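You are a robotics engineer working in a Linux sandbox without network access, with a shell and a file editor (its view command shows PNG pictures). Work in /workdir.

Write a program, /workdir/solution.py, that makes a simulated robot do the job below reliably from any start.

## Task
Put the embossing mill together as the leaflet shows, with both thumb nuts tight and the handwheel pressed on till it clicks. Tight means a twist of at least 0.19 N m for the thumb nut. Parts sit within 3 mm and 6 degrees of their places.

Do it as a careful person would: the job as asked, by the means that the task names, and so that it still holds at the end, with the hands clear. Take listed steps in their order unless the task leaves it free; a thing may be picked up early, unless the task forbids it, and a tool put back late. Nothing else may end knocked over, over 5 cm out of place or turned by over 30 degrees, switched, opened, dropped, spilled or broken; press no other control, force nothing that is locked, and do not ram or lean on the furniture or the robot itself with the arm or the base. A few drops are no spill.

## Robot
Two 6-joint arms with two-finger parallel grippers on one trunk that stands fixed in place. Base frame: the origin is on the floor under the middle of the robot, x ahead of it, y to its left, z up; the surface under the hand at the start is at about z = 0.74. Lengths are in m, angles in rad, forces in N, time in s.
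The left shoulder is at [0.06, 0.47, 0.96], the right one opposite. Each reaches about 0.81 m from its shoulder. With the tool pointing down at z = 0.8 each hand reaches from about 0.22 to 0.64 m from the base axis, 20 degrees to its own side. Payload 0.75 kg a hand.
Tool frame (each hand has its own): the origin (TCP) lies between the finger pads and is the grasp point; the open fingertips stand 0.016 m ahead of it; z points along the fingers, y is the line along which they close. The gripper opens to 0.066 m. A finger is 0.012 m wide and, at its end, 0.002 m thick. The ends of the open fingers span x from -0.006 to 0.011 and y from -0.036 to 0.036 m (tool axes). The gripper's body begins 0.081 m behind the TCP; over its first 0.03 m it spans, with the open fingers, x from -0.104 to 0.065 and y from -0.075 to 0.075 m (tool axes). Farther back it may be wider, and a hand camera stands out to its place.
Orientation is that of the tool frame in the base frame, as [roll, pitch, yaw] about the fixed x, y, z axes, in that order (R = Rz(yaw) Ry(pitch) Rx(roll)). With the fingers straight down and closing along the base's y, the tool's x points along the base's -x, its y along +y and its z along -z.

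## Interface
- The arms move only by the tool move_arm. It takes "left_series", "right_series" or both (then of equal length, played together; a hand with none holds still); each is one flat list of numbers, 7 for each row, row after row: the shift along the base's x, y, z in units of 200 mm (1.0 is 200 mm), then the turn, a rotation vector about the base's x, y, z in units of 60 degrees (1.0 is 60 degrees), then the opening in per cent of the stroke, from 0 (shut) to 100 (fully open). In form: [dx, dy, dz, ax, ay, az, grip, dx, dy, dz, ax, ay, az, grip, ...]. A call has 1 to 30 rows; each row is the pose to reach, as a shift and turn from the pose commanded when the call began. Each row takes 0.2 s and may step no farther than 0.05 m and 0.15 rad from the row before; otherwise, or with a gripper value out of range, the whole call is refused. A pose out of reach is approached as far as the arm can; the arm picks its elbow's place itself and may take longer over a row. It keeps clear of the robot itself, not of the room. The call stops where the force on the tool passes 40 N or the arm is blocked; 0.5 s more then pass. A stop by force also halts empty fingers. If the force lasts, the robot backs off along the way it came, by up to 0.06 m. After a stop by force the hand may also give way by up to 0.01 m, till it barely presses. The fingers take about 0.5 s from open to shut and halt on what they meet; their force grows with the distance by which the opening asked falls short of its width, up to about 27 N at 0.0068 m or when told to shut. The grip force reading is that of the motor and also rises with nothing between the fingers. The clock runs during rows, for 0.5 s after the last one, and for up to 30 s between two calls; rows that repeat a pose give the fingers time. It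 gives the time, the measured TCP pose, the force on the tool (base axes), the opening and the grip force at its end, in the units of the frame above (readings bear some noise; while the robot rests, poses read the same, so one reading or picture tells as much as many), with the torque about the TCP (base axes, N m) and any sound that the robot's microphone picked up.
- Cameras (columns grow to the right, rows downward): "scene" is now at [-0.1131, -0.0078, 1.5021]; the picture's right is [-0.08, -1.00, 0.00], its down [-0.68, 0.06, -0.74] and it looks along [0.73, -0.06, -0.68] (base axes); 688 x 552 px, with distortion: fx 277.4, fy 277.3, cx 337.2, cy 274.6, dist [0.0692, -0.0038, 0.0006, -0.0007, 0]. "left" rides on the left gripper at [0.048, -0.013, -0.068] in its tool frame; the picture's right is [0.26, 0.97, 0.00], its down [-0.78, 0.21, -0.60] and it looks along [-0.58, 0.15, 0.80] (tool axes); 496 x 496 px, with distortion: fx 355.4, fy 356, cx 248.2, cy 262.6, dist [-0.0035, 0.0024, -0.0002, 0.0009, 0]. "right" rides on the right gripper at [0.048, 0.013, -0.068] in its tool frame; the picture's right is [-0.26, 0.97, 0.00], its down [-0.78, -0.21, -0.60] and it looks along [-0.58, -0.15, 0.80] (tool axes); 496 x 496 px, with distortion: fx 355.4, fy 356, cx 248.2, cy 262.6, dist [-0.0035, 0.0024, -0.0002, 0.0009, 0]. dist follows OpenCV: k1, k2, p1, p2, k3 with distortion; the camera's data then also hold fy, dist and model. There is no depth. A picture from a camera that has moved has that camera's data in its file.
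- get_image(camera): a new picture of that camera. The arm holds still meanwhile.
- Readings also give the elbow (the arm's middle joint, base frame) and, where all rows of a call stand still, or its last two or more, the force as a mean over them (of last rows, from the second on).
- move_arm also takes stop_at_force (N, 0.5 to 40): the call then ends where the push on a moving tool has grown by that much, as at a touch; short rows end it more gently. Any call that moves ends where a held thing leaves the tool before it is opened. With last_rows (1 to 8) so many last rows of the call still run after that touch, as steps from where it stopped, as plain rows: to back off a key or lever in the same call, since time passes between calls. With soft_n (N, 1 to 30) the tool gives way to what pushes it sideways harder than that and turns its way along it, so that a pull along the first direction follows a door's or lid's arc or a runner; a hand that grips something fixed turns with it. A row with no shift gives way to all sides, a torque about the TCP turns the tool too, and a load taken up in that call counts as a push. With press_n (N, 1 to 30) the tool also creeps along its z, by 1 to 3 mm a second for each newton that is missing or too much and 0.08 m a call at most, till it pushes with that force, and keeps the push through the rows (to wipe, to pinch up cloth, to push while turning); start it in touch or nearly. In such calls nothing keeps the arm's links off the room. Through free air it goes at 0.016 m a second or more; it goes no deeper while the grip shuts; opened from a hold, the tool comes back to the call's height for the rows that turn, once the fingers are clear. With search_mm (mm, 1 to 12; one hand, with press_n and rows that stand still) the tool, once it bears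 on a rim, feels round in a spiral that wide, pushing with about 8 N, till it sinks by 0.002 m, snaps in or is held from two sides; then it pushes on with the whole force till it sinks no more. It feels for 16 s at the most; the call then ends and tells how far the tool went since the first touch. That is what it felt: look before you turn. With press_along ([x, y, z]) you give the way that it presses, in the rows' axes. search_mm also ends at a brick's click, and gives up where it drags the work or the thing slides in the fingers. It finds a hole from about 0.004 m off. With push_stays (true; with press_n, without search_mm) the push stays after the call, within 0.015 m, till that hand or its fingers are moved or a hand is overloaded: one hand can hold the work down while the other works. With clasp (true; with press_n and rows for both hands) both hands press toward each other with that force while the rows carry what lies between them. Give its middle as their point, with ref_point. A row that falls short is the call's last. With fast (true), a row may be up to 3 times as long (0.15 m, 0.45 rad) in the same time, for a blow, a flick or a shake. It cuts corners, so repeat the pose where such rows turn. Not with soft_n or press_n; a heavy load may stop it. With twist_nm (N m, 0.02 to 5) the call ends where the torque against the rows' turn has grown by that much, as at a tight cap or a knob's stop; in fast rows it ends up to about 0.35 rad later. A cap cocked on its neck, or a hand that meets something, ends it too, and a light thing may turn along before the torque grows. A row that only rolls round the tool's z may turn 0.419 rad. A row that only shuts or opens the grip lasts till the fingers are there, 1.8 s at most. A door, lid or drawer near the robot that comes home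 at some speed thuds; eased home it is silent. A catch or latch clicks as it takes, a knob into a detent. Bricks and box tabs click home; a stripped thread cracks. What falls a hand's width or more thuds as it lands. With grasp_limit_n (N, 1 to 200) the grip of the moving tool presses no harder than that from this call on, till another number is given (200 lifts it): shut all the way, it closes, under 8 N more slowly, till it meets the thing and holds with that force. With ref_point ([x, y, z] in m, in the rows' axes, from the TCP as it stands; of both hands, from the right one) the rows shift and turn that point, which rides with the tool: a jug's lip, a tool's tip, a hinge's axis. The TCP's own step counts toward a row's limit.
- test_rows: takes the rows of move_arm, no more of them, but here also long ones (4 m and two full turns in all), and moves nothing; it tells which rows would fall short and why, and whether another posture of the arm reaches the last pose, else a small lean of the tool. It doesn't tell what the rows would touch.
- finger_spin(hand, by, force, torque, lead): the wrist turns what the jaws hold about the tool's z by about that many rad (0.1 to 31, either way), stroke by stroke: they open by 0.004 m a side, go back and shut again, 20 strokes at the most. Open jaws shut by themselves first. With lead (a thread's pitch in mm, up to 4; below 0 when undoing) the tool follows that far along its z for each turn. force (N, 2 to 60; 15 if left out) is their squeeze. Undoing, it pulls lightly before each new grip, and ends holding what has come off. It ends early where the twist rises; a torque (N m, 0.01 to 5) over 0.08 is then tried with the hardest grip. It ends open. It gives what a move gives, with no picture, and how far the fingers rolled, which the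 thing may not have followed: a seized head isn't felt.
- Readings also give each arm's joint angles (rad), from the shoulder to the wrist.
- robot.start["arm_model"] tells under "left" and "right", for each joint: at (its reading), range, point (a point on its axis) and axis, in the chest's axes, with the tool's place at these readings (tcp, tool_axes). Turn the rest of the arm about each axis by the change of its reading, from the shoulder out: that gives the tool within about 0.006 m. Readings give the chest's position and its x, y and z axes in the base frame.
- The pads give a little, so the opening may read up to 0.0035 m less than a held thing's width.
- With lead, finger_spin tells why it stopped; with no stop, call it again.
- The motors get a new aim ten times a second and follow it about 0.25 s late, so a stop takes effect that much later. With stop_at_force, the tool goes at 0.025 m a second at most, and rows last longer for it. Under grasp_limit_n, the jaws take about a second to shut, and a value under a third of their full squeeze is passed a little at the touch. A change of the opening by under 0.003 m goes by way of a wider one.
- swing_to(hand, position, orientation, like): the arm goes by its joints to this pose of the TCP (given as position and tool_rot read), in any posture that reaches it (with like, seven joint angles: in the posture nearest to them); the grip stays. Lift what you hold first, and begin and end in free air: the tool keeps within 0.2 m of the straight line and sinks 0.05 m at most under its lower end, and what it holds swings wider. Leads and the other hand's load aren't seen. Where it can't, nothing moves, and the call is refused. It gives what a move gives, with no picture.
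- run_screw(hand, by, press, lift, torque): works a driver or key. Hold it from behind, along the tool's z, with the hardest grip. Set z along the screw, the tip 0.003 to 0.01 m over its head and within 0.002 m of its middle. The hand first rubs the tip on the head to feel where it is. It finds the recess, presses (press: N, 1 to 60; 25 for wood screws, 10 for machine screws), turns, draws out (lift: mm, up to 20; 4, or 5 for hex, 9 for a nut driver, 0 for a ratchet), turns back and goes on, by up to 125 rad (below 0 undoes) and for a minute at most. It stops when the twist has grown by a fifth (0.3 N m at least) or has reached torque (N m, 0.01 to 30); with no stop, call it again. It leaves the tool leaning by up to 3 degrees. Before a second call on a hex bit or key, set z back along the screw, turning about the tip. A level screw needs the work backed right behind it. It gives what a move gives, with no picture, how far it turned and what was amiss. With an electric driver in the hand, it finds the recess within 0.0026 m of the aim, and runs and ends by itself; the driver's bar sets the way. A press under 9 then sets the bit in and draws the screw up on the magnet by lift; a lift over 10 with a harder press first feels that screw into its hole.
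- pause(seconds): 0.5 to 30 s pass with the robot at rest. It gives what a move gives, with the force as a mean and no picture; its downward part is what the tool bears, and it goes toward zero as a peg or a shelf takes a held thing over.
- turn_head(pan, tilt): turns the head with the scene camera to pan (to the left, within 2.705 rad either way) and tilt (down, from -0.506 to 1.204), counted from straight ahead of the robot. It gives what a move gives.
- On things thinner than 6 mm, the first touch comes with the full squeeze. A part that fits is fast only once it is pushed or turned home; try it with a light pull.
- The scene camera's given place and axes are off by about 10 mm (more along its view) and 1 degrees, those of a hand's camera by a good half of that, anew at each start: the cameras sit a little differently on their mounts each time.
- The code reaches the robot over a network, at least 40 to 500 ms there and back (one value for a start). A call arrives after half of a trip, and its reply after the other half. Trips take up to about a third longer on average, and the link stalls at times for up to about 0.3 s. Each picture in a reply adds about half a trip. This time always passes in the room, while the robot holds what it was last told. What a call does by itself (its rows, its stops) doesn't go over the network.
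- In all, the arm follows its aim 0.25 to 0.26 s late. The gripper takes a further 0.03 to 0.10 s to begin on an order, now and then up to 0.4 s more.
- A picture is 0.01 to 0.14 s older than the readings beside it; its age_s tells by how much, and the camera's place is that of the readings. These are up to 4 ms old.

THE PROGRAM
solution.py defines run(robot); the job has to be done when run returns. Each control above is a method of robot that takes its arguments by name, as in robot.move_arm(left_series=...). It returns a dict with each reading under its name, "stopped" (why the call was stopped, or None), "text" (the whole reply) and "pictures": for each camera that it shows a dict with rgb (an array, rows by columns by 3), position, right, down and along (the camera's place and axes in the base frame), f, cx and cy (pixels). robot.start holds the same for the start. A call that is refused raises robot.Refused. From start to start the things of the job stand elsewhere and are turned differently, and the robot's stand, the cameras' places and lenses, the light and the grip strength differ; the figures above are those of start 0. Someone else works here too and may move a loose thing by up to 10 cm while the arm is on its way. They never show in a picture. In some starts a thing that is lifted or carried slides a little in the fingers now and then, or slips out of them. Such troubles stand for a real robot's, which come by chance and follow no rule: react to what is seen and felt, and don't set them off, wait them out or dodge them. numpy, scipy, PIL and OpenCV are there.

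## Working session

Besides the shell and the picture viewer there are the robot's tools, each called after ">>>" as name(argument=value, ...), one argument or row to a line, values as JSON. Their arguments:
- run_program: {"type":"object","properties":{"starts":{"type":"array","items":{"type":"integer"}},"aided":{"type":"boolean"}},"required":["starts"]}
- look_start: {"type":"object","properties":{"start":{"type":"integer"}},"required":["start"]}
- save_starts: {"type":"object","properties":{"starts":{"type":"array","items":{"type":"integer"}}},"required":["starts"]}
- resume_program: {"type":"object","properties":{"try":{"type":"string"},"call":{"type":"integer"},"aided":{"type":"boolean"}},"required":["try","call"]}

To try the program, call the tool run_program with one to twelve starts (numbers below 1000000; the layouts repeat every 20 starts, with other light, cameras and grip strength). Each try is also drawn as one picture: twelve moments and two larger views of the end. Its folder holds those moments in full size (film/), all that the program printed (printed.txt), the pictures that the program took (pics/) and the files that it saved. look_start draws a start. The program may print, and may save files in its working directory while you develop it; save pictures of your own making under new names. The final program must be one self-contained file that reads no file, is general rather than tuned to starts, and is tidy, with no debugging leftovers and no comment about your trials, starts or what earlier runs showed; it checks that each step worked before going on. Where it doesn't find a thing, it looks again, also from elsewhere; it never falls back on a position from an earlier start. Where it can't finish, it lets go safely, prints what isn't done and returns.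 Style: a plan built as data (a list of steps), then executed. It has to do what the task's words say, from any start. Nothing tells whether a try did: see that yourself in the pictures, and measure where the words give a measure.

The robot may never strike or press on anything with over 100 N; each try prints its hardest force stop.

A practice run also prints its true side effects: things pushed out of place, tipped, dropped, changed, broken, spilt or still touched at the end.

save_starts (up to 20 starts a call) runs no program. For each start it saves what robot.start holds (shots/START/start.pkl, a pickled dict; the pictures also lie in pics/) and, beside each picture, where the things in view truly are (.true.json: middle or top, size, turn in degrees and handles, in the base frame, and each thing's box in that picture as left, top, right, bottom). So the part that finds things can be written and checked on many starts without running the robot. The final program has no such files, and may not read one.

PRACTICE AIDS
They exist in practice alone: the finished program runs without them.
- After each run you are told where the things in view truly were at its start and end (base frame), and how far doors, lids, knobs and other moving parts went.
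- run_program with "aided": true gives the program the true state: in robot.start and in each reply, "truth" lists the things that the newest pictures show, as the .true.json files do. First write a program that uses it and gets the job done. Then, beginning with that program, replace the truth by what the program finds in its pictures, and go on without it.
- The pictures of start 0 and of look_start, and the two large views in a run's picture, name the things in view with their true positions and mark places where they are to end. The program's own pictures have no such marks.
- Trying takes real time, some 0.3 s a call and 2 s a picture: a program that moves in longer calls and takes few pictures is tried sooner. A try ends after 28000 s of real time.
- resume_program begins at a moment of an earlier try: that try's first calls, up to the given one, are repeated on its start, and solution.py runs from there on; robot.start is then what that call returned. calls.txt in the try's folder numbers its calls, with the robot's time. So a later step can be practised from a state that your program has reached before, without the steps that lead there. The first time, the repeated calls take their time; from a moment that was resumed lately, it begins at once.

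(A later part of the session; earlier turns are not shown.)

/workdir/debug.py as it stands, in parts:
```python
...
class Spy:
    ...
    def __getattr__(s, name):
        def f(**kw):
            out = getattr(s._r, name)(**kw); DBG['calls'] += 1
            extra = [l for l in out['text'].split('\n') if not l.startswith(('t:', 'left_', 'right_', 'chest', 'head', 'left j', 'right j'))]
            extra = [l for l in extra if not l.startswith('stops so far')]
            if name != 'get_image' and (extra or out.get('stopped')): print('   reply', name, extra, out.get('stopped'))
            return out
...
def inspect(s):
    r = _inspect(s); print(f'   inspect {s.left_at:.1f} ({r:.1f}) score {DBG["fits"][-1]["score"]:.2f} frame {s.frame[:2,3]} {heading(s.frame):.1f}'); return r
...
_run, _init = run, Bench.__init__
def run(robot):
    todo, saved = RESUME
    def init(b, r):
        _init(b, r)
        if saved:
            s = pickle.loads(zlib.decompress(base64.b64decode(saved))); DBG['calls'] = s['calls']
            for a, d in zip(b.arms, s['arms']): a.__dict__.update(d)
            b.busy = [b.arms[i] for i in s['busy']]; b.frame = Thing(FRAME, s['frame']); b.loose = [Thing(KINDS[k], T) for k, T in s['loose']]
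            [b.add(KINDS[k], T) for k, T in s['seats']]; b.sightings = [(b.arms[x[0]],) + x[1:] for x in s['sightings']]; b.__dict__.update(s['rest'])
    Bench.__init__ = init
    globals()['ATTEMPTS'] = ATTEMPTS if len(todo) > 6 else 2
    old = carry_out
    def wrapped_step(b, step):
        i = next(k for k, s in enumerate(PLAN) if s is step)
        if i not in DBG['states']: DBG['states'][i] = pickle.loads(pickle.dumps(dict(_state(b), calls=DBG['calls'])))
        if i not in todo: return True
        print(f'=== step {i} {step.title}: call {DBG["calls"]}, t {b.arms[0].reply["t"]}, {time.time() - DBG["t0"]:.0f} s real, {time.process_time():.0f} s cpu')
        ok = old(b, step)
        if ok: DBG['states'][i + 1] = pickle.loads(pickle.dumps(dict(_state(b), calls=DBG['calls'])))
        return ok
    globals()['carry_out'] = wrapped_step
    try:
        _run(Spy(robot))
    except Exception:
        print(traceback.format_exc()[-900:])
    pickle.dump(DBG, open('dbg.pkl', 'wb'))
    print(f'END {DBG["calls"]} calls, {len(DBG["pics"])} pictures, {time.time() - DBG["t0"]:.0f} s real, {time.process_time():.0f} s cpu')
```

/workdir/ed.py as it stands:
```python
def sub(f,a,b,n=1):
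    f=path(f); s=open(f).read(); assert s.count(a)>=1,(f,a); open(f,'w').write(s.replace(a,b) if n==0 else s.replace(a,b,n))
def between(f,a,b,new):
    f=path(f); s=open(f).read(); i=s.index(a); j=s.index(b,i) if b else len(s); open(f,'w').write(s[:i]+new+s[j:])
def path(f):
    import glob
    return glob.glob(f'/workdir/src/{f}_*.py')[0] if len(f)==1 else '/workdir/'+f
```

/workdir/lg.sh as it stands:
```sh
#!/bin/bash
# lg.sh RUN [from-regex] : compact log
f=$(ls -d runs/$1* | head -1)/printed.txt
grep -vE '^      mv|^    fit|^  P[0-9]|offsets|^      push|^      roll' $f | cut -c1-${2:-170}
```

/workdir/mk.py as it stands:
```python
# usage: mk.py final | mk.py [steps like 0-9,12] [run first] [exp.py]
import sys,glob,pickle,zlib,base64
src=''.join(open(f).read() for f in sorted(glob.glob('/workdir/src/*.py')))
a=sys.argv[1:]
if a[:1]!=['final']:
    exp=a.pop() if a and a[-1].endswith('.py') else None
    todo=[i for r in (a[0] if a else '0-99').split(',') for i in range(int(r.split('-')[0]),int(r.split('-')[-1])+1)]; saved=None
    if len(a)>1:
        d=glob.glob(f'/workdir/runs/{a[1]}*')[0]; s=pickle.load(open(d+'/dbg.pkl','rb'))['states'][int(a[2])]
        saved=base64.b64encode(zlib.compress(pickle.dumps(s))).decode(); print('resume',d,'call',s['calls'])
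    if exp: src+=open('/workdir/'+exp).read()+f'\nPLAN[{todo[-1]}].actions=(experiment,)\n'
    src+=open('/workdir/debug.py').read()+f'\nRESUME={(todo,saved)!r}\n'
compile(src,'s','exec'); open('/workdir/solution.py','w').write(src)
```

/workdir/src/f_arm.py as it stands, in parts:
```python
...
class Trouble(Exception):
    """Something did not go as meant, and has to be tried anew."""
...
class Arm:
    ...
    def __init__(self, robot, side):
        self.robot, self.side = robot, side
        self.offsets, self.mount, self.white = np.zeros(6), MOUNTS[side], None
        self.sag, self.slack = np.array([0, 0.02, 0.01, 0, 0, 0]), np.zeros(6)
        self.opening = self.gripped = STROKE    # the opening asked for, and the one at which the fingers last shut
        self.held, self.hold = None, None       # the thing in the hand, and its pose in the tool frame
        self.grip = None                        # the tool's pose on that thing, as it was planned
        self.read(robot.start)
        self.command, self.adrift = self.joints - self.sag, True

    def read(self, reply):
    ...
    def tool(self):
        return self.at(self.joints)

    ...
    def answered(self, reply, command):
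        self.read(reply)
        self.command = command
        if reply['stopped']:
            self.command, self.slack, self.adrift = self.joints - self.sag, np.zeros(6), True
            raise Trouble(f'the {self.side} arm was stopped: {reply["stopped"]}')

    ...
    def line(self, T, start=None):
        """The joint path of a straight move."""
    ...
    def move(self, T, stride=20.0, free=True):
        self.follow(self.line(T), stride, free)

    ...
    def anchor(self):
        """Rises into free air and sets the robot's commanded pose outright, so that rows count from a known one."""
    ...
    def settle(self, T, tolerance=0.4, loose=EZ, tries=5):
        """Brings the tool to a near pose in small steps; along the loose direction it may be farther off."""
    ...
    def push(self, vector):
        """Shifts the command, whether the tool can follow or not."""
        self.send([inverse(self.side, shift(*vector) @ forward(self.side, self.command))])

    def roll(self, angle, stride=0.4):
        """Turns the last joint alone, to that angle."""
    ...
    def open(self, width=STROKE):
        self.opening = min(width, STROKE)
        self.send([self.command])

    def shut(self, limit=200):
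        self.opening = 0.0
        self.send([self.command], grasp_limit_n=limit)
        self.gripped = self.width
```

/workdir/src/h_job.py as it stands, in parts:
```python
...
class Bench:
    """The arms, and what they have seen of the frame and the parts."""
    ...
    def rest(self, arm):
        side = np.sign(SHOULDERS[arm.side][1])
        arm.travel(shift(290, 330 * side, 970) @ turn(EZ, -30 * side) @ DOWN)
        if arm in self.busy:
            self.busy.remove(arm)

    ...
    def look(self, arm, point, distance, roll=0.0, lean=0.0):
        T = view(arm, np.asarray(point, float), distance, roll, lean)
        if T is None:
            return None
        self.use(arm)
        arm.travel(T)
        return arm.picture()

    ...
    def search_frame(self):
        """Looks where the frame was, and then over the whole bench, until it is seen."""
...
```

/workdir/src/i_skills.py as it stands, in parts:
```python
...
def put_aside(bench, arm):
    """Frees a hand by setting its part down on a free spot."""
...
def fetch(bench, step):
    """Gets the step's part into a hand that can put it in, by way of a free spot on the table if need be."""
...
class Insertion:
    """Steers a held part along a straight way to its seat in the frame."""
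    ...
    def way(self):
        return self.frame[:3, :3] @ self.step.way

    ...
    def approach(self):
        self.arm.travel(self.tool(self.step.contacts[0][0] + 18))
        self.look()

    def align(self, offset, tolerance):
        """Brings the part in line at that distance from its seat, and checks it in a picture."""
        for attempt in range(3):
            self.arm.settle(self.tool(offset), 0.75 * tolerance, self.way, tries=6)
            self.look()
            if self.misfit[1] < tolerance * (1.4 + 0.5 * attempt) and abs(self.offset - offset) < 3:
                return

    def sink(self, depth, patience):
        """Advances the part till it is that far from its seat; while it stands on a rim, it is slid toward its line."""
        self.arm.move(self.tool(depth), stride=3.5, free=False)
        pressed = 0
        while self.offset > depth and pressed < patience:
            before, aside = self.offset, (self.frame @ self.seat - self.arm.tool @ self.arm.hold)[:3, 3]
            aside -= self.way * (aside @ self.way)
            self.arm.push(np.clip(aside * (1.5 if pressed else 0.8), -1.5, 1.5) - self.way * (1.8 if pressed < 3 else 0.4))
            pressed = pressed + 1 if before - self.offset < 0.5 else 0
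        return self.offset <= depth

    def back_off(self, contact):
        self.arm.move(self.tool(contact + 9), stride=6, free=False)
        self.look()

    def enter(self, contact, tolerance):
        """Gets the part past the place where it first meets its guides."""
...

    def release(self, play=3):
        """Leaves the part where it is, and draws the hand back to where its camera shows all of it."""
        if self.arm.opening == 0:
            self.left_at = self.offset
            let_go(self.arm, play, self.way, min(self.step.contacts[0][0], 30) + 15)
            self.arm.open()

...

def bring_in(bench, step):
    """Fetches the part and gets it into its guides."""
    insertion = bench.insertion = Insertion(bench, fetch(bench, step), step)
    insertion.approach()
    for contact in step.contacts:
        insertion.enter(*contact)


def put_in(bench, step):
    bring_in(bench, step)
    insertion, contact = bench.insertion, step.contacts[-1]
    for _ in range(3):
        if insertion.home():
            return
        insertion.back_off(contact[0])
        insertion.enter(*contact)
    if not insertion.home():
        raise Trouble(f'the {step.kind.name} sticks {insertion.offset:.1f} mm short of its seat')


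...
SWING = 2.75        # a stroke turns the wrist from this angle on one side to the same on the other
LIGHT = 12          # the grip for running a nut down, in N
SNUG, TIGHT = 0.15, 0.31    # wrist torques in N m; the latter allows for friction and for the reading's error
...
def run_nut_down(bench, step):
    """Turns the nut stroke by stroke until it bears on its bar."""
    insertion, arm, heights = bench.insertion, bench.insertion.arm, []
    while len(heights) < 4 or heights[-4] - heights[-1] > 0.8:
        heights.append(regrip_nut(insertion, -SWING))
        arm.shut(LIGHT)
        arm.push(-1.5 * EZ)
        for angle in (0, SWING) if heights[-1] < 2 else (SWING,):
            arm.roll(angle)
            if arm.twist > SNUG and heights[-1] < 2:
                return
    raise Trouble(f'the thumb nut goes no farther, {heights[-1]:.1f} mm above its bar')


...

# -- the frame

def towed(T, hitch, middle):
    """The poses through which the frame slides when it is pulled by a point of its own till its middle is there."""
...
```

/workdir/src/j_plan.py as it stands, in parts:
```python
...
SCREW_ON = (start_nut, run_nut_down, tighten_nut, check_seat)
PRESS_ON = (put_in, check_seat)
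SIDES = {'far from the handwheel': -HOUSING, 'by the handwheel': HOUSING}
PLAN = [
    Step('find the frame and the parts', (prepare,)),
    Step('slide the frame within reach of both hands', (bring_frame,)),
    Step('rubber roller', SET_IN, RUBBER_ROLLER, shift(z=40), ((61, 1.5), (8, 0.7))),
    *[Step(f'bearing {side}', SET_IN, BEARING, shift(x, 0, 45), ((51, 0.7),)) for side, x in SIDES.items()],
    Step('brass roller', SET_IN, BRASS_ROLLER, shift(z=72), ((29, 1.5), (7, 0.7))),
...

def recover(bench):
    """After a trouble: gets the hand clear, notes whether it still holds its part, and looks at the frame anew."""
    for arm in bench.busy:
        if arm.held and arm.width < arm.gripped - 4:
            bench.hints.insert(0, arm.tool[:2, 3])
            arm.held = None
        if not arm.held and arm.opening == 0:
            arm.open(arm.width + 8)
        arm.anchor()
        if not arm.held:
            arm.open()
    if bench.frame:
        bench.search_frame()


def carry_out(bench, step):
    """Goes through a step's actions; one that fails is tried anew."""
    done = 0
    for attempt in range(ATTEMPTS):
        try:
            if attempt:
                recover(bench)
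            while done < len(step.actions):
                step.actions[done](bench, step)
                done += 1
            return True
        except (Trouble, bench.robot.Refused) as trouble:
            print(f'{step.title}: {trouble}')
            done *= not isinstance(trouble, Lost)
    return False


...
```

>>> resume_program(
  try="024_start0",
  call=408,
)

```text
start 0: the program ran to its end; ended at 820 s after 74 calls; force stops 0; side effects: none; picture: runs/026_start0/film.png
truly, at the start (base frame, m): mill frame middle [0.528, -0.072, 0.797], turned -82.0 degrees; rubber roller middle [0.676, 0.172, 0.764], turned -180.0 degrees; brass roller middle [0.606, 0.161, 0.764], turned -180.0 degrees; bronze bearing middle [0.495, -0.225, 0.762], turned -90.0 degrees; pressure block middle [0.495, -0.34, 0.76], turned -90.0 degrees; clamp bar middle [0.58, -0.23, 0.758], turned -90.0 degrees; feed table middle [0.509, 0.226, 0.758], turned -90.0 degrees; bronze bearing middle [0.495, -0.282, 0.762], turned -90.0 degrees; pressure block middle [0.495, -0.397, 0.76], turned -90.0 degrees; clamp bar middle [0.58, -0.285, 0.758], turned -90.0 degrees; feed table middle [0.509, 0.116, 0.758], turned -90.0 degrees; thumb nut middle [0.665, -0.232, 0.755], turned 90.0 degrees; thumb nut middle [0.665, -0.294, 0.755], turned 90.0 degrees; handwheel middle [0.619, -0.381, 0.774], turned 0.0 degrees; bearing board middle [0.58, -0.31, 0.749], turned -90.0 degrees; roller board middle [0.584, 0.171, 0.747], turned -90.0 degrees
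truly, at the end (base frame, m): mill frame middle [0.323, 0.002, 0.797], turned -59.0 degrees; rubber roller middle [0.323, 0.002, 0.78], turned -148.0 degrees; brass roller middle [0.328, -0.006, 0.812], turned -149.0 degrees; bronze bearing middle [0.294, 0.049, 0.799], turned -59.0 degrees; pressure block middle [0.352, -0.045, 0.824], turned -59.0 degrees; clamp bar middle [0.58, -0.23, 0.758], turned -90.0 degrees; feed table middle [0.365, 0.028, 0.791], turned -59.0 degrees; pressure block middle [0.294, 0.049, 0.824], turned 121.0 degrees; clamp bar middle [0.58, -0.285, 0.758], turned -90.0 degrees; feed table middle [0.28, -0.024, 0.791], turned -59.0 degrees; handwheel middle [0.363, -0.066, 0.812], turned 31.0 degrees; bearing board middle [0.58, -0.31, 0.749], turned -90.0 degrees; roller board middle [0.581, 0.172, 0.747], turned -90.0 degrees
  0.18] c471 tool [371.16 -82.22 817.61] F [3.6, -20.9, 5.9]
    25 [-4.31  1.56 -0.27  0.28 -0.65 -0.6 ] F [19.6  -8.04  5.97] lag [112.  -1. -23.  38. -15.  45.]
      push [-2.79  2.97  0.13] c472 tool [368.52 -77.38 817.46] F [3.4, -20.4, 5.8]
    26 [-9.82  1.95 -0.41  0.42 -0.58 -0.86] F [19.07 -7.94  5.87] lag [109.  -3. -21.  37. -12.  39.]
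      push [-2.96  2.87  0.2 ] c473 tool [367.39 -75.57 817.45] F [2.9, -20.8, 5.0]
    27 [-11.94   1.98  -0.43   0.44  -0.62  -0.95] F [19.15 -8.58  5.08] lag [113.  -3. -22.  37. -12.  41.]
      push [-2.97  2.86  0.21] c474 tool [364.04 -70.79 817.46] F [3.3, -21.2, 4.1]
    28 [-17.77   1.78  -0.42   0.52  -0.63  -1.41] F [19.7  -8.46  4.18] lag [109.  -4. -20.  37. -11.  29.]
      push [-2.88  2.91  0.21] c475 tool [360.5  -66.68 817.35] F [2.2, -20.0, 5.2]
    29 [-23.14   1.02  -0.52   0.5   -0.59  -1.7 ] F [18.1  -8.75  5.28] lag [107.  -5. -20.  36. -10.  22.]
  P11 right call 476 tool [360.5  -66.68 817.35] w 50.7
    fit mill frame 0.15 e-41 d[ 2.9   0.34 -0.72 -0.13  0.15 -0.67] sd[0.34 0.53 0.3  0.29 0.19 0.23]
    fit mill frame 0.42 e34 d[-8.66 18.41 -1.19 -0.02 -0.5  -0.74] sd[0.16 0.17 0.35 0.29 0.11 0.13]
    fit mill frame 0.43 e36 d[-8.64 18.42 -1.25 -0.08 -0.51 -0.75] sd[0.16 0.15 0.27 0.22 0.1  0.13]
    fit handwheel 0.71 e42 d[ 0.3  -0.38  0.1  -0.16 -0.05 -0.15] sd[0.13 0.2  0.3  0.65 1.   0.38]
    fit handwheel 0.74 e43 d[ 0.37 -0.54  0.36 -0.03  0.06 -0.02] sd[0.13 0.21 0.32 0.66 1.   0.37]
   => along -2.07 (-1.7) aside 0.71 off [-2.07 -0.2   0.24  0.51 -0.41 -1.11]
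   frame [322.26  -2.02] -58.566313060796006
  P12 right call 477 tool [360.5  -66.68 817.35] w 50.7
    fit mill frame 0.68 e99 d[ 0.06  1.33 -0.28  0.13 -0.39 -0.16] sd[0.16 0.11 0.32 0.18 0.08 0.09]
    fit handwheel 0.73 e43 d[ 0.05 -0.09  0.15  0.06  0.05  0.07] sd[0.13 0.19 0.29 0.64 0.99 0.37]
    fit handwheel 0.74 e44 d[ 0.08 -0.16  0.27  0.14  0.09  0.11] sd[0.13 0.21 0.32 0.66 1.   0.37]
   => along -0.86 (-0.5) aside 0.81 off [-0.86 -0.43 -0.28  0.53 -0.52 -0.88]
      mv r c480 err [-0.5  -0.25  0.35 -0.06  0.26 -0.03] F [4.3, 5.4, -1.7] w 65.7
  P13 right call 482 tool [375.81 -93.73 817.55] w 65.7
    fit mill frame 0.56 e72 d[-0.49 -0.8  -0.52 -0.08 -0.06  0.3 ] sd[0.23 0.22 0.38 0.2  0.19 0.13]
    fit handwheel 0.68 e58 d[-0.22 -0.57  0.05 -0.09 -0.06 -0.69] sd[0.14 0.26 0.25 0.86 1.31 0.53]
   inspect -0.5 (-0.3) score 0.68 frame [321.07  -1.58] -58.4
END 482 calls, 14 pictures, 146 s real, 11 s cpu
```

```bash
cd /workdir; ./lg.sh 026 200 | head -70; grep -n -i "click\|sound\|reply" runs/026_start0/printed.txt | head
```

```text
=== step 14 handwheel: call 408, t 717.4, 1 s real, 1 s cpu
 pick handwheel at [ 616.49 -391.04  774.68] by right cost 1.0 grip [11.51  0.    9.45] leans [14, 10]
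 pick handwheel at [ 615.98 -383.69  773.07] by right cost 0.9 grip [11.51  0.    9.45] leans [9, 10]
   shut 50.8 26.6
   => along 31.55 (31.8) aside 7.23 off [31.55  3.97  5.71  0.81  0.39  0.36]
   => along 19.72 (19.8) aside 0.84 off [19.73  0.73  0.28  0.3   0.26 -0.15]
    near [16.94 -0.37  0.11  0.21  0.18  0.17] F [ 0.28 -2.77  0.02] lag [ 3. -7. -8.  0.  1.  5.]
    0 [15.15 -0.82 -0.06  0.2   0.17  0.29] F [ 0.17 -3.51  0.72] lag [  3.  -5. -11.  -0.   2.   8.]
    1 [15.16 -1.02 -0.16  0.03  0.12  0.08] F [ 0.69 -6.08 -0.27] lag [  7.  -4. -14.   0.  -0.   7.]
    2 [14.12 -0.51 -0.09  0.01  0.13 -0.2 ] F [ 2.04 -5.62  0.23] lag [  9.  -3. -16.  -0.   1.   5.]
    3 [10.73 -0.39  0.12  0.07  0.07  0.13] F [ 1.36 -5.2   0.53] lag [  6.  -3. -14.   1.  -0.   7.]
    4 [ 9.63 -0.01 -0.3   0.03  0.07  0.02] F [ 2.09 -5.53  0.82] lag [  8.  -4. -14.   0.  -0.   7.]
   => along 9.30 (9.4) aside 0.46 off [ 9.3  -0.35 -0.31  0.   -0.09  0.2 ]
   frame [333.19 -30.1 ] -58.25097731684155
    5 [ 7.48  0.08 -0.02  0.03 -0.05  0.23] F [ 1.56 -6.59  2.74] lag [  8.  -4. -14.  -0.  -1.   9.]
    6 [ 2.78  0.42 -0.28  0.14 -0.12  0.24] F [ 1.74 -4.59  2.43] lag [  6.  -5. -13.   1.   1.   7.]
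    7 [ 0.16  0.29 -0.02  0.1  -0.1   0.04] F [ 2.17 -5.79  3.04] lag [  9.  -4. -14.  -0.   0.   7.]
    8 [-0.01  0.58 -0.02  0.01 -0.25 -0.22] F [ 2.88 -6.36  1.84] lag [ 16.  -3. -16.   2.  -2.   8.]
   reply move_arm ['heard: snap'] None
    9 [-0.79  1.33  0.04  0.01 -0.42  0.07] F [ 5.73 -7.64  3.44] lag [ 22.  -4. -13.   5.  -6.  16.]
   => along -0.71 (-0.6) aside 1.12 off [-0.71  1.06 -0.13 -0.04 -0.44  0.17]
   frame [333.49 -29.81] -58.31247781449398
    10 [-1.03  1.07 -0.13 -0.04 -0.57  0.24] F [ 6.56 -7.43  4.15] lag [ 29.  -3. -14.   7.  -7.  23.]
    11 [-1.09  1.15 -0.14  0.01 -0.76  0.22] F [ 7.39 -8.17  4.86] lag [ 36.  -1. -17.  10.  -7.  28.]
    12 [-1.19  1.14 -0.26 -0.13 -0.93  0.14] F [  8.93 -10.06   5.07] lag [ 43.  -1. -17.  12. -11.  32.]
    13 [-1.08  1.26 -0.28 -0.16 -1.1   0.15] F [ 11.55 -11.89   7.29] lag [ 50.  -0. -19.  15. -13.  38.]
    14 [-1.15  1.35 -0.38 -0.14 -1.25 -0.02] F [ 12.23 -12.32   6.79] lag [ 57.   1. -22.  17. -13.  41.]
   => along -0.69 (-0.5) aside 1.15 off [-0.69  1.11 -0.18 -0.09 -0.5   0.11]
   frame [333.42 -29.36] -58.331074989745076
    15 [-0.82  1.17 -0.2  -0.22 -0.78  0.16] F [ 13.29 -13.67   7.17] lag [ 63.   1. -21.  22. -18.  45.]
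    16 [-0.88  1.27 -0.33 -0.28 -0.95  0.05] F [ 15.84 -16.75  10.09] lag [ 70.   2. -23.  24. -19.  49.]
    17 [-1.2   1.35 -0.55 -0.41 -1.15 -0.2 ] F [ 17.48 -17.52  10.39] lag [ 77.   1. -24.  27. -22.  50.]
    18 [-1.45  1.46 -0.82 -0.57 -1.32 -0.56] F [ 19.   -18.68  11.2 ] lag [ 83.   1. -24.  29. -25.  49.]
    19 [-2.67  2.35 -0.74 -0.46 -1.44 -0.81] F [ 18.29 -15.45   8.57] lag [ 89.   0. -24.  31. -24.  49.]
   => along -0.57 (-0.4) aside 1.17 off [-0.57  1.08  0.09 -0.35 -0.37 -0.21]
   frame [333.04 -27.94] -57.943322076108274
    20 [-3.31  2.43 -0.16 -0.04 -0.36 -0.46] F [ 14.98 -10.18   3.8 ] lag [ 91.   0. -25.  31. -18.  48.]
    21 [-3.4   2.67 -0.26 -0.03 -0.44 -0.59] F [ 18.44 -14.45   7.61] lag [ 99.   0. -25.  32. -20.  53.]
    22 [-3.68  2.8  -0.26  0.02 -0.62 -0.77] F [ 19.2  -12.68   7.7 ] lag [106.   1. -26.  35. -20.  55.]
    23 [-7.78  3.52 -0.18  0.24 -0.67 -1.28] F [18.77 -8.65  5.49] lag [105.  -1. -23.  37. -17.  45.]
    24 [-9.02  3.87 -0.26  0.34 -0.64 -1.4 ] F [ 20.87 -12.08   7.  ] lag [111.  -1. -23.  36. -16.  49.]
   => along -0.99 (-0.8) aside 1.17 off [-0.99  1.13 -0.36  0.17 -0.56 -0.32]
   frame [331.21 -20.19] -57.82645707701702
    25 [-4.31  1.56 -0.27  0.28 -0.65 -0.6 ] F [19.6  -8.04  5.97] lag [112.  -1. -23.  38. -15.  45.]
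    26 [-9.82  1.95 -0.41  0.42 -0.58 -0.86] F [19.07 -7.94  5.87] lag [109.  -3. -21.  37. -12.  39.]
    27 [-11.94   1.98  -0.43   0.44  -0.62  -0.95] F [19.15 -8.58  5.08] lag [113.  -3. -22.  37. -12.  41.]
    28 [-17.77   1.78  -0.42   0.52  -0.63  -1.41] F [19.7  -8.46  4.18] lag [109.  -4. -20.  37. -11.  29.]
    29 [-23.14   1.02  -0.52   0.5   -0.59  -1.7 ] F [18.1  -8.75  5.28] lag [107.  -5. -20.  36. -10.  22.]
   => along -2.07 (-1.7) aside 0.71 off [-2.07 -0.2   0.24  0.51 -0.41 -1.11]
   frame [322.26  -2.02] -58.566313060796006
   => along -0.86 (-0.5) aside 0.81 off [-0.86 -0.43 -0.28  0.53 -0.52 -0.88]
   inspect -0.5 (-0.3) score 0.68 frame [321.07  -1.58] -58.4
END 482 calls, 14 pictures, 146 s real, 11 s cpu
68:   reply move_arm ['heard: snap'] None
```

View /workdir/runs/026_start0/film.png

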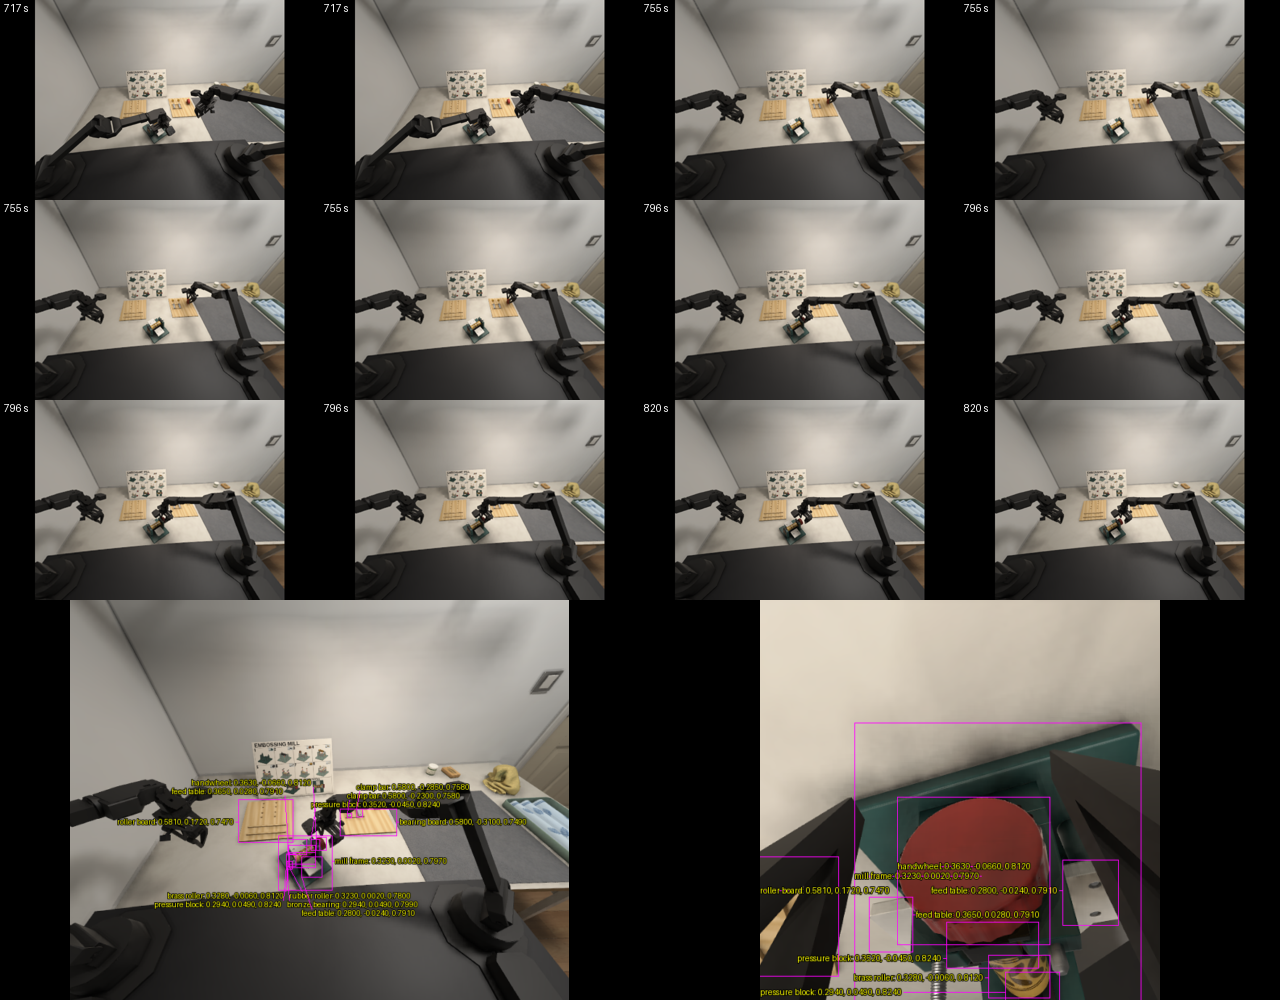

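```bash
cd /workdir; python3 - <<'EOF'
from ed import *
sub('f',"""        self.grip = None                        # the tool's pose on that thing, as it was planned
""","""        self.grip = None                        # the tool's pose on that thing, as it was planned
        self.clicks = 0                         # how often something was heard to click home
""")
sub('f',"""        self.read(reply)
        self.command = command
""","""        self.read(reply)
        self.command = command
        self.clicks += any(word in line for line in reply['text'].splitlines() if line.startswith('heard')
                           for word in ('snap', 'click'))
""")
between('i','    def sink(self','    def back_off','''    def push(self, distance, gain, most):
        """Pushes the part on along its way, and toward its line."""
        aside = (self.frame @ self.seat - self.arm.tool @ self.arm.hold)[:3, 3]
        aside -= self.way * (aside @ self.way)
        self.arm.push(np.clip(gain * aside, -most, most) - distance * self.way)

    def sink(self, depth, patience):
        """Advances the part till it is that far from its seat; while it stands on a rim, it is slid toward its line."""
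        self.arm.move(self.tool(depth), stride=3.5, free=False)
        pressed = 0
        while self.offset > depth and pressed < patience:
            before = self.offset
            self.push(1.8 if pressed < 3 else 0.4, 1.5 if pressed else 0.8, 1.5)
            pressed = pressed + 1 if before - self.offset < 0.5 else 0
        return self.offset <= depth

''')
between('i','def bring_in','def put_in','''def bring_near(bench, step):
    bench.insertion = Insertion(bench, fetch(bench, step), step)
    bench.insertion.approach()
    return bench.insertion


''')
sub('i',"""    bring_in(bench, step)
    insertion, contact = bench.insertion, step.contacts[-1]
    for _ in range(3):""","""    insertion = bring_near(bench, step)
    for contact in step.contacts:
        insertion.enter(*contact)
    for _ in range(3):""")
sub('i',"""    bring_in(bench, step)
    insertion, arm = bench.insertion, bench.insertion.arm
    insertion.sink(3, patience=1)
    insertion.look()
    insertion.left_at, arm.held = insertion.offset, None
    arm.shut(LIGHT)
    arm.roll(SWING)
""","""    insertion = bring_near(bench, step)
    insertion.enter(*step.contacts[0])
    insertion.sink(3, patience=1)
    insertion.look()
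    insertion.hand_over()
    insertion.arm.shut(LIGHT)
    insertion.arm.roll(SWING)
""")
sub('i','''    def release(self, play=3):
        """Leaves the part where it is, and draws the hand back to where its camera shows all of it."""
        if self.arm.opening == 0:
            self.left_at = self.offset
''','''    def hand_over(self):
        """From now on the frame bears the part, and the hand must not lift it out."""
        self.left_at, self.arm.held = self.offset, None

    def release(self, play=3):
        """Leaves the part where it is, and draws the hand back to where its camera shows all of it."""
        if self.arm.held:
            self.hand_over()
        if self.arm.opening == 0:
''')
sub('i','''# -- the frame

''','''# -- the handwheel

def slide_on(bench, step):
    """Threads the wheel onto its shaft."""
    insertion, (contact, tolerance) = bring_near(bench, step), step.contacts[0]
    for _ in range(5):
        insertion.align(contact + 4, tolerance)
        insertion.arm.settle(insertion.tool(contact + 1), 0.5, insertion.way)
        for _ in range(9):
            insertion.push(2, 0.6, 1)
            if insertion.offset < contact - 8:
                return insertion.hand_over()
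        insertion.back_off(contact)
    raise Trouble('the handwheel does not go onto its shaft')


def press_home(bench, step):
    """Presses the wheel on till it clicks; if nothing is heard, a light pull has to show that it is fast."""
    insertion, arm = bench.insertion, bench.insertion.arm
    if arm.opening:
        insertion.inspect()
        arm.move(insertion.tool(insertion.left_at), stride=6)
        arm.shut()
    clicks = arm.clicks
    for _ in range(14):
        insertion.push(3.5, 0.3, 0.5)
        if arm.clicks > clicks:
            break
    else:
        arm.move(insertion.tool(0), free=False)
        for _ in range(5):
            insertion.push(-3, 0, 0)
            if insertion.offset > 4:
                insertion.left_at = insertion.offset
                raise Trouble('the handwheel has not clicked')
    insertion.left_at = 0.0
    insertion.release(8)


# -- the frame

''')
sub('j','PRESS_ON = (put_in, check_seat)','PRESS_ON = (slide_on, press_home, check_seat)')
between('j','def run(robot)',None,'''def withdraw(bench):
    """Sets down what a hand still holds, and takes both hands out of the way."""
    for arm in list(bench.busy):
        for _ in range(2):
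            try:
                clear(bench, arm)
                if arm.held:
                    put_aside(bench, arm)
                bench.rest(arm)
                break
            except (Trouble, bench.robot.Refused) as trouble:
                print(f'withdrawing the {arm.side} hand: {trouble}')


def run(robot):
    bench, steps = Bench(robot), list(PLAN)
    while steps and carry_out(bench, steps[0]):
        steps.pop(0)
    withdraw(bench)
    print('Not done: ' + '; '.join(step.title for step in steps) if steps else 'The mill is put together.')
''')
between('j','def recover','def carry_out','''def clear(bench, arm):
    """Gets a hand into free air, and notes whether it still holds its part."""
    if arm.held and arm.width < arm.gripped - 4:
        bench.hints.insert(0, arm.tool[:2, 3])
        arm.held = None
    if not arm.held and arm.opening == 0:
        arm.open(arm.width + 8)
    arm.anchor()
    if not arm.held:
        arm.open()


def recover(bench):
    for arm in bench.busy:
        clear(bench, arm)
    if bench.frame:
        bench.search_frame()


''')
EOF
python3 mk.py 8,10,14 019_start0 8
```

```text
resume /workdir/runs/019_start0 call 319
```

>>> resume_program(
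  try="019_start0",
  call=319,
)

```text
start 0: the program ran to its end; ended at 906 s after 197 calls; force stops 0; side effects: none; picture: runs/027_start0/film.png
truly, at the start (base frame, m): mill frame middle [0.528, -0.072, 0.797], turned -82.0 degrees; rubber roller middle [0.676, 0.172, 0.764], turned -180.0 degrees; brass roller middle [0.606, 0.161, 0.764], turned -180.0 degrees; bronze bearing middle [0.495, -0.225, 0.762], turned -90.0 degrees; pressure block middle [0.495, -0.34, 0.76], turned -90.0 degrees; clamp bar middle [0.58, -0.23, 0.758], turned -90.0 degrees; feed table middle [0.509, 0.226, 0.758], turned -90.0 degrees; bronze bearing middle [0.495, -0.282, 0.762], turned -90.0 degrees; pressure block middle [0.495, -0.397, 0.76], turned -90.0 degrees; clamp bar middle [0.58, -0.285, 0.758], turned -90.0 degrees; feed table middle [0.509, 0.116, 0.758], turned -90.0 degrees; thumb nut middle [0.665, -0.232, 0.755], turned 90.0 degrees; thumb nut middle [0.665, -0.294, 0.755], turned 90.0 degrees; handwheel middle [0.619, -0.381, 0.774], turned 0.0 degrees; bearing board middle [0.58, -0.31, 0.749], turned -90.0 degrees; roller board middle [0.584, 0.171, 0.747], turned -90.0 degrees
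truly, at the end (base frame, m): mill frame middle [0.329, -0.021, 0.797], turned -60.0 degrees; rubber roller middle [0.329, -0.021, 0.78], turned -150.0 degrees; brass roller middle [0.334, -0.03, 0.812], turned -150.0 degrees; bronze bearing middle [0.301, 0.026, 0.799], turned -60.0 degrees; pressure block middle [0.356, -0.069, 0.824], turned -60.0 degrees; clamp bar middle [0.578, -0.231, 0.758], turned -90.0 degrees; feed table middle [0.506, 0.227, 0.758], turned -90.0 degrees; pressure block middle [0.301, 0.026, 0.824], turned 120.0 degrees; clamp bar middle [0.302, 0.027, 0.84], turned -60.0 degrees; feed table middle [0.506, 0.117, 0.758], turned -90.0 degrees; thumb nut middle [0.663, -0.233, 0.755], turned 90.0 degrees; thumb nut middle [0.32, 0.037, 0.852], turned 120.0 degrees; handwheel middle [0.616, -0.383, 0.774], turned 0.0 degrees; bearing board middle [0.577, -0.311, 0.749], turned -90.0 degrees; roller board middle [0.581, 0.172, 0.747], turned -90.0 degrees
s now the measured one'] stopped in row 8 (right hand): the held thing left the tool; the commanded pose is now the measured one
thumb nut far from the handwheel: the right arm was stopped: stopped in row 8 (right hand): the held thing left the tool; the commanded pose is now the measured one
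      mv contact r c495 err [-2.5  -2.81 -5.01 -0.78  0.37  0.23] F [0.7, -0.4, -2.5] w 7.9
      mv r c499 err [ 0.13  0.23  4.66  0.62 -0.39  0.06] F [3.7, 5.7, 1.7] w 65.7
  P23 right call 500 tool [ 242.45  -86.44 1029.66] w 65.7
    fit mill frame 0.57 e146 d[-3.7  -3.41 -1.   -0.    0.01  1.92] sd[0.35 0.29 0.65 0.24 0.24 0.21]
   offsets [  9.45   4.65   2.48 -49.12  13.09  16.74] [  2.9   -5.29  16.92 -21.97 -15.21 -21.67] [330.21 -30.54 -55.99]
      mv r c501 err [-1.18 -1.42  1.66  0.13 -0.01  0.11] F [-3.3, -5.8, -0.5] w 65.7
  P24 right call 502 tool [315.62  25.29 902.02] w 65.7
    fit mill frame 0.61 e83 d[-0.77 -0.91 -0.45  0.42  0.4   0.39] sd[0.27 0.21 0.5  0.21 0.18 0.18]
    fit thumb nut 0.77 e55 d[-0.64  0.1  -1.37 -0.09  0.77  0.01] sd[0.39 0.3  0.62 1.13 0.99 1.5 ]
   inspect 0.2 (0.3) score 0.77 frame [329.44 -31.45] -55.6
      mv r c503 err [-0.43  0.77  1.05  0.43 -0.07 -0.03] F [-3.9, -8.0, 0.2] w 65.7
      roll c504 q6 -2.742 twist -0.03 F [-4.8, -9.2, -1.5] w 65.7 t 885.2
      mv r c505 err [ 2.04  2.09  0.63  0.11 -0.25  0.12] F [1.2, 3.2, 1.9] w 65.7
      mv r c506 err [ 0.35  0.2  -1.97 -0.13  0.07 -0.36] F [6.1, 10.3, -1.1] w 65.7
      mv r c507 err [-1.3  -1.23 -1.13 -0.42  0.26 -0.22] F [0.5, 0.0, -1.5] w 65.7
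      mv r c508 err [ 0.56  1.82  1.08  0.53 -0.3   0.35] F [3.8, 8.4, -1.1] w 65.7
   shut 24.5 10.1
      push [-0.  -0.  -1.5] c510 tool [318.64  26.53 868.82] F [1.9, 1.7, 0.5]
   reply move_arm ['stopped in row 8 (right hand): the held thing left the tool; the commanded pose is now the measured one'] stopped in row 8 (right hand): the held thing left the tool; the commanded pose is now the measured one
thumb nut far from the handwheel: the right arm was stopped: stopped in row 8 (right hand): the held thing left the tool; the commanded pose is now the measured one
      mv contact r c513 err [-0.29 -0.61 -6.64 -0.73  0.43 -0.02] F [-0.4, -0.6, -2.5] w 7.9
      mv r c516 err [-0.32 -2.11  6.05  0.6  -1.05 -0.13] F [3.0, 2.1, 0.8] w 66.0
Not done: thumb nut far from the handwheel; thumb nut by the handwheel; feed table by the studs; feed table by the dowels; handwheel
END 516 calls, 25 pictures, 211 s real, 19 s cpu
```

```bash
cd /workdir; grep -vE '^    fit|offsets' runs/027_start0/printed.txt | cut -c1-150 | sed -n '/step 10/,$p' | grep -E "inspect|roll|shut|reply|push|=>|nut" | tail -62
```

```text
 pick thumb nut at [ 331.22 -229.02  747.56] by right cost 1.9 grip [ 0.  0. 21.] leans [0, 0]
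   shut 22.3 27.6
   => along 24.94 (25.1) aside 4.91 off [ 1.5  -4.69 24.94 -0.65 -0.78  0.19]
   => along 18.39 (18.5) aside 0.72 off [ 0.45  0.38 18.39 -0.46 -0.11 -0.61]
      push [-1.39 -1.18 -1.8 ] c413 tool [323.92  30.65 875.43] F [4.6, 8.0, 4.1]
      push [-1.51 -1.49 -1.8 ] c414 tool [323.5   29.78 875.71] F [5.5, 9.8, 4.8]
      push [-1.51 -1.35 -1.79] c415 tool [321.4   28.65 871.43] F [6.0, 13.2, 1.0]
      push [ 0.45  0.18 -1.8 ] c417 tool [321.65  29.03 871.11] F [-6.1, -13.1, 7.7]
   => along 7.16 (7.4) aside 1.33 off [-0.27 -1.33  7.16 -1.34  0.06 -0.14]
   shut 22.5 12.1
      roll c420 q6 2.744 twist 0.05 F [0.5, -1.2, 11.0] w 22.6 t 738.8
      push [0. 0. 8.] c422 tool [322.05  29.24 867.98] F [-2.7, -7.2, -0.6]
      roll c423 q6 -2.747 twist -0.01 F [1.6, 2.9, 0.5] w 41.8 t 744.8
   inspect 6.9 (7.0) score 0.64 frame [333.91 -26.83] -58.0
   shut 22.8 9.5
      push [-0.  -0.  -1.5] c428 tool [324.61  31.39 871.59] F [-1.6, -4.5, 0.3]
      roll c429 q6 2.742 twist 0.01 F [-0.3, -0.5, 2.4] w 22.8 t 754.5
      push [0. 0. 8.] c431 tool [322.36  30.93 872.33] F [-2.5, -5.7, -1.6]
      roll c432 q6 -2.751 twist -0.01 F [-0.4, 0.0, 0.4] w 41.8 t 760.1
   inspect 5.5 (5.6) score 0.63 frame [334.11 -26.93] -58.0
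   shut 22.5 10.5
      push [-0.  -0.  -1.5] c437 tool [324.09  31.2  870.88] F [0.4, 0.5, -0.5]
      roll c438 q6 2.740 twist 0.07 F [-3.0, -4.6, 0.1] w 22.5 t 770.2
      push [0. 0. 8.] c440 tool [322.8   31.19 875.3 ] F [-0.8, -1.9, -2.3]
      roll c441 q6 -2.747 twist -0.01 F [-0.7, -0.3, 0.0] w 41.6 t 776.1
   inspect 4.8 (4.9) score 0.65 frame [334.18 -26.97] -57.9
   shut 23.099999999999998 10.1
      push [-0.  -0.  -1.5] c448 tool [323.93  31.15 871.13] F [3.2, 5.4, -0.4]
      roll c449 q6 2.742 twist 0.02 F [-0.8, 0.4, -1.0] w 23.1 t 789.4
      push [0. 0. 8.] c451 tool [322.77  29.86 875.54] F [-1.0, -1.9, -3.4]
      roll c452 q6 -2.747 twist 0.00 F [-0.7, -0.5, -1.4] w 41.8 t 795.6
   inspect 4.5 (4.6) score 0.65 frame [334.47 -26.98] -58.0
   shut 22.700000000000003 9.9
      push [-0.  -0.  -1.5] c459 tool [321.05  28.93 867.77] F [2.3, 4.0, 5.6]
      roll c460 q6 2.742 twist 0.04 F [-0.3, -0.7, 1.4] w 22.8 t 807.9
      push [0. 0. 8.] c462 tool [322.14  27.59 871.57] F [-3.0, -4.7, -0.8]
      roll c463 q6 -2.747 twist 0.04 F [0.4, 0.0, -0.3] w 41.7 t 813.7
   inspect 3.3 (3.4) score 0.65 frame [334.07 -26.88] -57.9
   shut 22.599999999999998 9.5
      push [-0.  -0.  -1.5] c469 tool [324.29  31.61 872.18] F [3.9, 5.5, 7.4]
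      roll c470 q6 2.742 twist 0.05 F [0.4, 0.1, 1.9] w 22.6 t 825.7
      push [0. 0. 8.] c472 tool [321.75  31.02 873.92] F [-2.1, -6.2, -0.9]
      roll c473 q6 -2.754 twist -0.04 F [0.1, -1.1, -1.3] w 42.1 t 831.5
   inspect 2.1 (2.1) score 0.64 frame [333.99 -27.08] -58.0
   shut 22.9 10.0
      push [-0.  -0.  -1.5] c480 tool [322.38  29.64 865.35] F [-1.6, -3.3, 4.9]
      roll c481 q6 2.745 twist 0.03 F [-0.4, 0.0, 4.4] w 22.9 t 843.8
      push [0. 0. 8.] c483 tool [322.23  28.16 866.58] F [-4.3, -6.3, -2.1]
      roll c484 q6 -2.747 twist 0.02 F [2.5, 4.6, 0.4] w 41.9 t 849.6
   inspect 1.6 (1.7) score 0.63 frame [334.17 -27.01] -57.9
   shut 22.9 10.4
      push [-0.  -0.  -1.5] c491 tool [321.03  28.61 866.4 ] F [0.7, 4.7, 2.9]
      roll c492 q6 -0.016 twist 0.07 F [-0.7, -2.2, -0.1] w 23.1 t 860.7
   reply move_arm ['stopped in row 8 (right hand): the held thing left the tool; the commanded pose is now the measured one'] stopped in row 8 (right 
thumb nut far from the handwheel: the right arm was stopped: stopped in row 8 (right hand): the held thing left the tool; the commanded pose is now th
   inspect 0.2 (0.3) score 0.77 frame [329.44 -31.45] -55.6
      roll c504 q6 -2.742 twist -0.03 F [-4.8, -9.2, -1.5] w 65.7 t 885.2
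   shut 24.5 10.1
      push [-0.  -0.  -1.5] c510 tool [318.64  26.53 868.82] F [1.9, 1.7, 0.5]
   reply move_arm ['stopped in row 8 (right hand): the held thing left the tool; the commanded pose is now the measured one'] stopped in row 8 (right 
thumb nut far from the handwheel: the right arm was stopped: stopped in row 8 (right hand): the held thing left the tool; the commanded pose is now th
Not done: thumb nut far from the handwheel; thumb nut by the handwheel; feed table by the studs; feed table by the dowels; handwheel
```

```bash
cd /workdir; python3 - <<'EOF'
from ed import *
sub('i',"""        for angle in (0, SWING) if heights[-1] < 2 else (SWING,):
            arm.roll(angle)
            if arm.twist > SNUG and heights[-1] < 2:
                return
""","""        near = heights[-1] < 2.3
        for angle in np.linspace(-SWING, SWING, 12 if near else 2)[1:]:
            arm.roll(angle)
            if near and arm.twist > SNUG:
                return
""")
sub('debug.py',"if not l.startswith('stops so far')]","if not l.startswith('stop')]")
EOF
python3 mk.py 8,10,14 019_start0 8
```

```text
resume /workdir/runs/019_start0 call 319
```

>>> resume_program(
  try="019_start0",
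  call=319,
)

```text
start 0: the program ran to its end; ended at 1014 s after 284 calls; force stops 0; side effects: none; picture: runs/028_start0/film.png
truly, at the start (base frame, m): mill frame middle [0.528, -0.072, 0.797], turned -82.0 degrees; rubber roller middle [0.676, 0.172, 0.764], turned -180.0 degrees; brass roller middle [0.606, 0.161, 0.764], turned -180.0 degrees; bronze bearing middle [0.495, -0.225, 0.762], turned -90.0 degrees; pressure block middle [0.495, -0.34, 0.76], turned -90.0 degrees; clamp bar middle [0.58, -0.23, 0.758], turned -90.0 degrees; feed table middle [0.509, 0.226, 0.758], turned -90.0 degrees; bronze bearing middle [0.495, -0.282, 0.762], turned -90.0 degrees; pressure block middle [0.495, -0.397, 0.76], turned -90.0 degrees; clamp bar middle [0.58, -0.285, 0.758], turned -90.0 degrees; feed table middle [0.509, 0.116, 0.758], turned -90.0 degrees; thumb nut middle [0.665, -0.232, 0.755], turned 90.0 degrees; thumb nut middle [0.665, -0.294, 0.755], turned 90.0 degrees; handwheel middle [0.619, -0.381, 0.774], turned 0.0 degrees; bearing board middle [0.58, -0.31, 0.749], turned -90.0 degrees; roller board middle [0.584, 0.171, 0.747], turned -90.0 degrees
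truly, at the end (base frame, m): mill frame middle [0.333, -0.027, 0.797], turned -57.0 degrees; rubber roller middle [0.333, -0.026, 0.78], turned -147.0 degrees; brass roller middle [0.338, -0.034, 0.812], turned -147.0 degrees; bronze bearing middle [0.303, 0.02, 0.799], turned -57.0 degrees; pressure block middle [0.362, -0.073, 0.824], turned -58.0 degrees; clamp bar middle [0.579, -0.231, 0.758], turned -90.0 degrees; feed table middle [0.506, 0.227, 0.758], turned -90.0 degrees; pressure block middle [0.303, 0.02, 0.824], turned 123.0 degrees; clamp bar middle [0.303, 0.019, 0.84], turned -57.0 degrees; feed table middle [0.506, 0.117, 0.758], turned -90.0 degrees; thumb nut middle [0.664, -0.233, 0.755], turned 90.0 degrees; thumb nut middle [0.322, 0.032, 0.852], turned 33.0 degrees; handwheel middle [0.376, -0.093, 0.812], turned 33.0 degrees; bearing board middle [0.579, -0.311, 0.749], turned -90.0 degrees; roller board middle [0.581, 0.172, 0.747], turned -90.0 degrees
     mv r c578 err [ 0.44 -0.11 -0.68  0.05 -0.08 -0.11] F [-0.2, -0.3, 0.4] w 50.9
      mv r c579 err [-1.01 -0.43 -0.69 -0.23  0.12 -0.18] F [-1.7, -2.1, -2.2] w 50.9
      mv r c580 err [-0.28  0.1   0.31 -0.    0.14  0.03] F [-2.5, -1.9, -1.4] w 50.9
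  P36 right call 581 tool [ 384.71 -113.73  820.32] w 50.9
    fit mill frame 0.60 e64 d[-0.14 -0.27 -1.13 -0.07 -0.31 -0.08] sd[0.22 0.17 0.17 0.13 0.11 0.13]
    fit handwheel 0.71 e44 d[ 0.04 -0.1   0.12  0.07  0.03  0.  ] sd[0.13 0.19 0.25 0.69 1.01 0.44]
    fit handwheel 0.71 e44 d[ 0.05 -0.15  0.18  0.11  0.05  0.02] sd[0.13 0.21 0.28 0.71 1.01 0.44]
   => along 19.90 (19.9) aside 0.42 off [19.9   0.3   0.26 -0.08  0.11  0.06]
      mv r c582 err [ 1.11  0.11  0.39  0.14 -0.15  0.03] F [0.8, -0.5, -0.2] w 50.9
      mv r c583 err [ 0.25  0.05  0.36 -0.02 -0.04  0.08] F [0.4, 0.3, -1.3] w 50.9
      push [-1.19  1.61 -0.26] c584 tool [ 381.96 -110.32  820.3 ] F [1.5, 0.0, -0.3]
      push [-0.96  1.76 -0.15] c585 tool [ 381.18 -109.84  820.11] F [-0.6, 0.0, 0.6]
      push [-0.78  1.88 -0.04] c586 tool [ 381.   -109.71  820.01] F [-0.6, -0.7, 0.8]
      push [-0.75  1.89  0.03] c587 tool [ 380.31 -109.11  819.92] F [-1.2, -2.5, 0.8]
      push [-0.61  1.98  0.09] c588 tool [ 378.13 -106.73  820.12] F [-2.1, -3.3, 0.5]
      push [-0.34  2.15 -0.04] c589 tool [ 376.71 -103.34  820.01] F [-5.2, -4.4, 0.7]
      push [-1.65  3.1   0.  ] c590 tool [374.46 -99.73 820.1 ] F [-3.8, -3.8, 0.9]
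      push [-1.66  3.09 -0.03] c591 tool [374.08 -98.06 820.18] F [-3.2, -4.8, -0.6]
      push [-1.81  2.99 -0.06] c592 tool [374.   -97.54 820.29] F [-3.8, -6.1, 0.1]
      push [-1.88  2.95 -0.08] c593 tool [374.94 -96.64 820.1 ] F [-3.8, -7.1, 2.2]
   reply move_arm ['heard: snap'] None
      push [-2.22  2.74 -0.02] c594 tool [374.54 -95.93 820.13] F [-3.7, -9.1, 3.2]
      mv r c597 err [-0.8   1.63 -0.19  0.09 -0.   -0.06] F [4.8, 5.3, -2.2] w 65.9
  P37 right call 599 tool [ 390.01 -120.26  820.21] w 65.9
    fit mill frame 0.55 e86 d[ 0.15 -0.21 -1.34 -0.07 -0.2   0.2 ] sd[0.18 0.19 0.19 0.14 0.12 0.12]
    fit handwheel 0.70 e62 d[ 0.45  0.44  0.57 -0.1  -0.07  0.16] sd[0.14 0.25 0.25 0.89 1.28 0.51]
   inspect -0.1 (-0.1) score 0.70 frame [331.34 -30.  ] -57.3
      mv contact r c600 err [-1.32 -2.07 -2.52 -0.52  0.4  -0.12] F [1.0, 0.8, -2.9] w 65.9
      mv r c603 err [ 1.18 -0.38  4.05  0.54 -0.92  0.18] F [3.3, 1.9, -0.2] w 65.9
The mill is put together.
END 603 calls, 38 pictures, 380 s real, 30 s cpu
```

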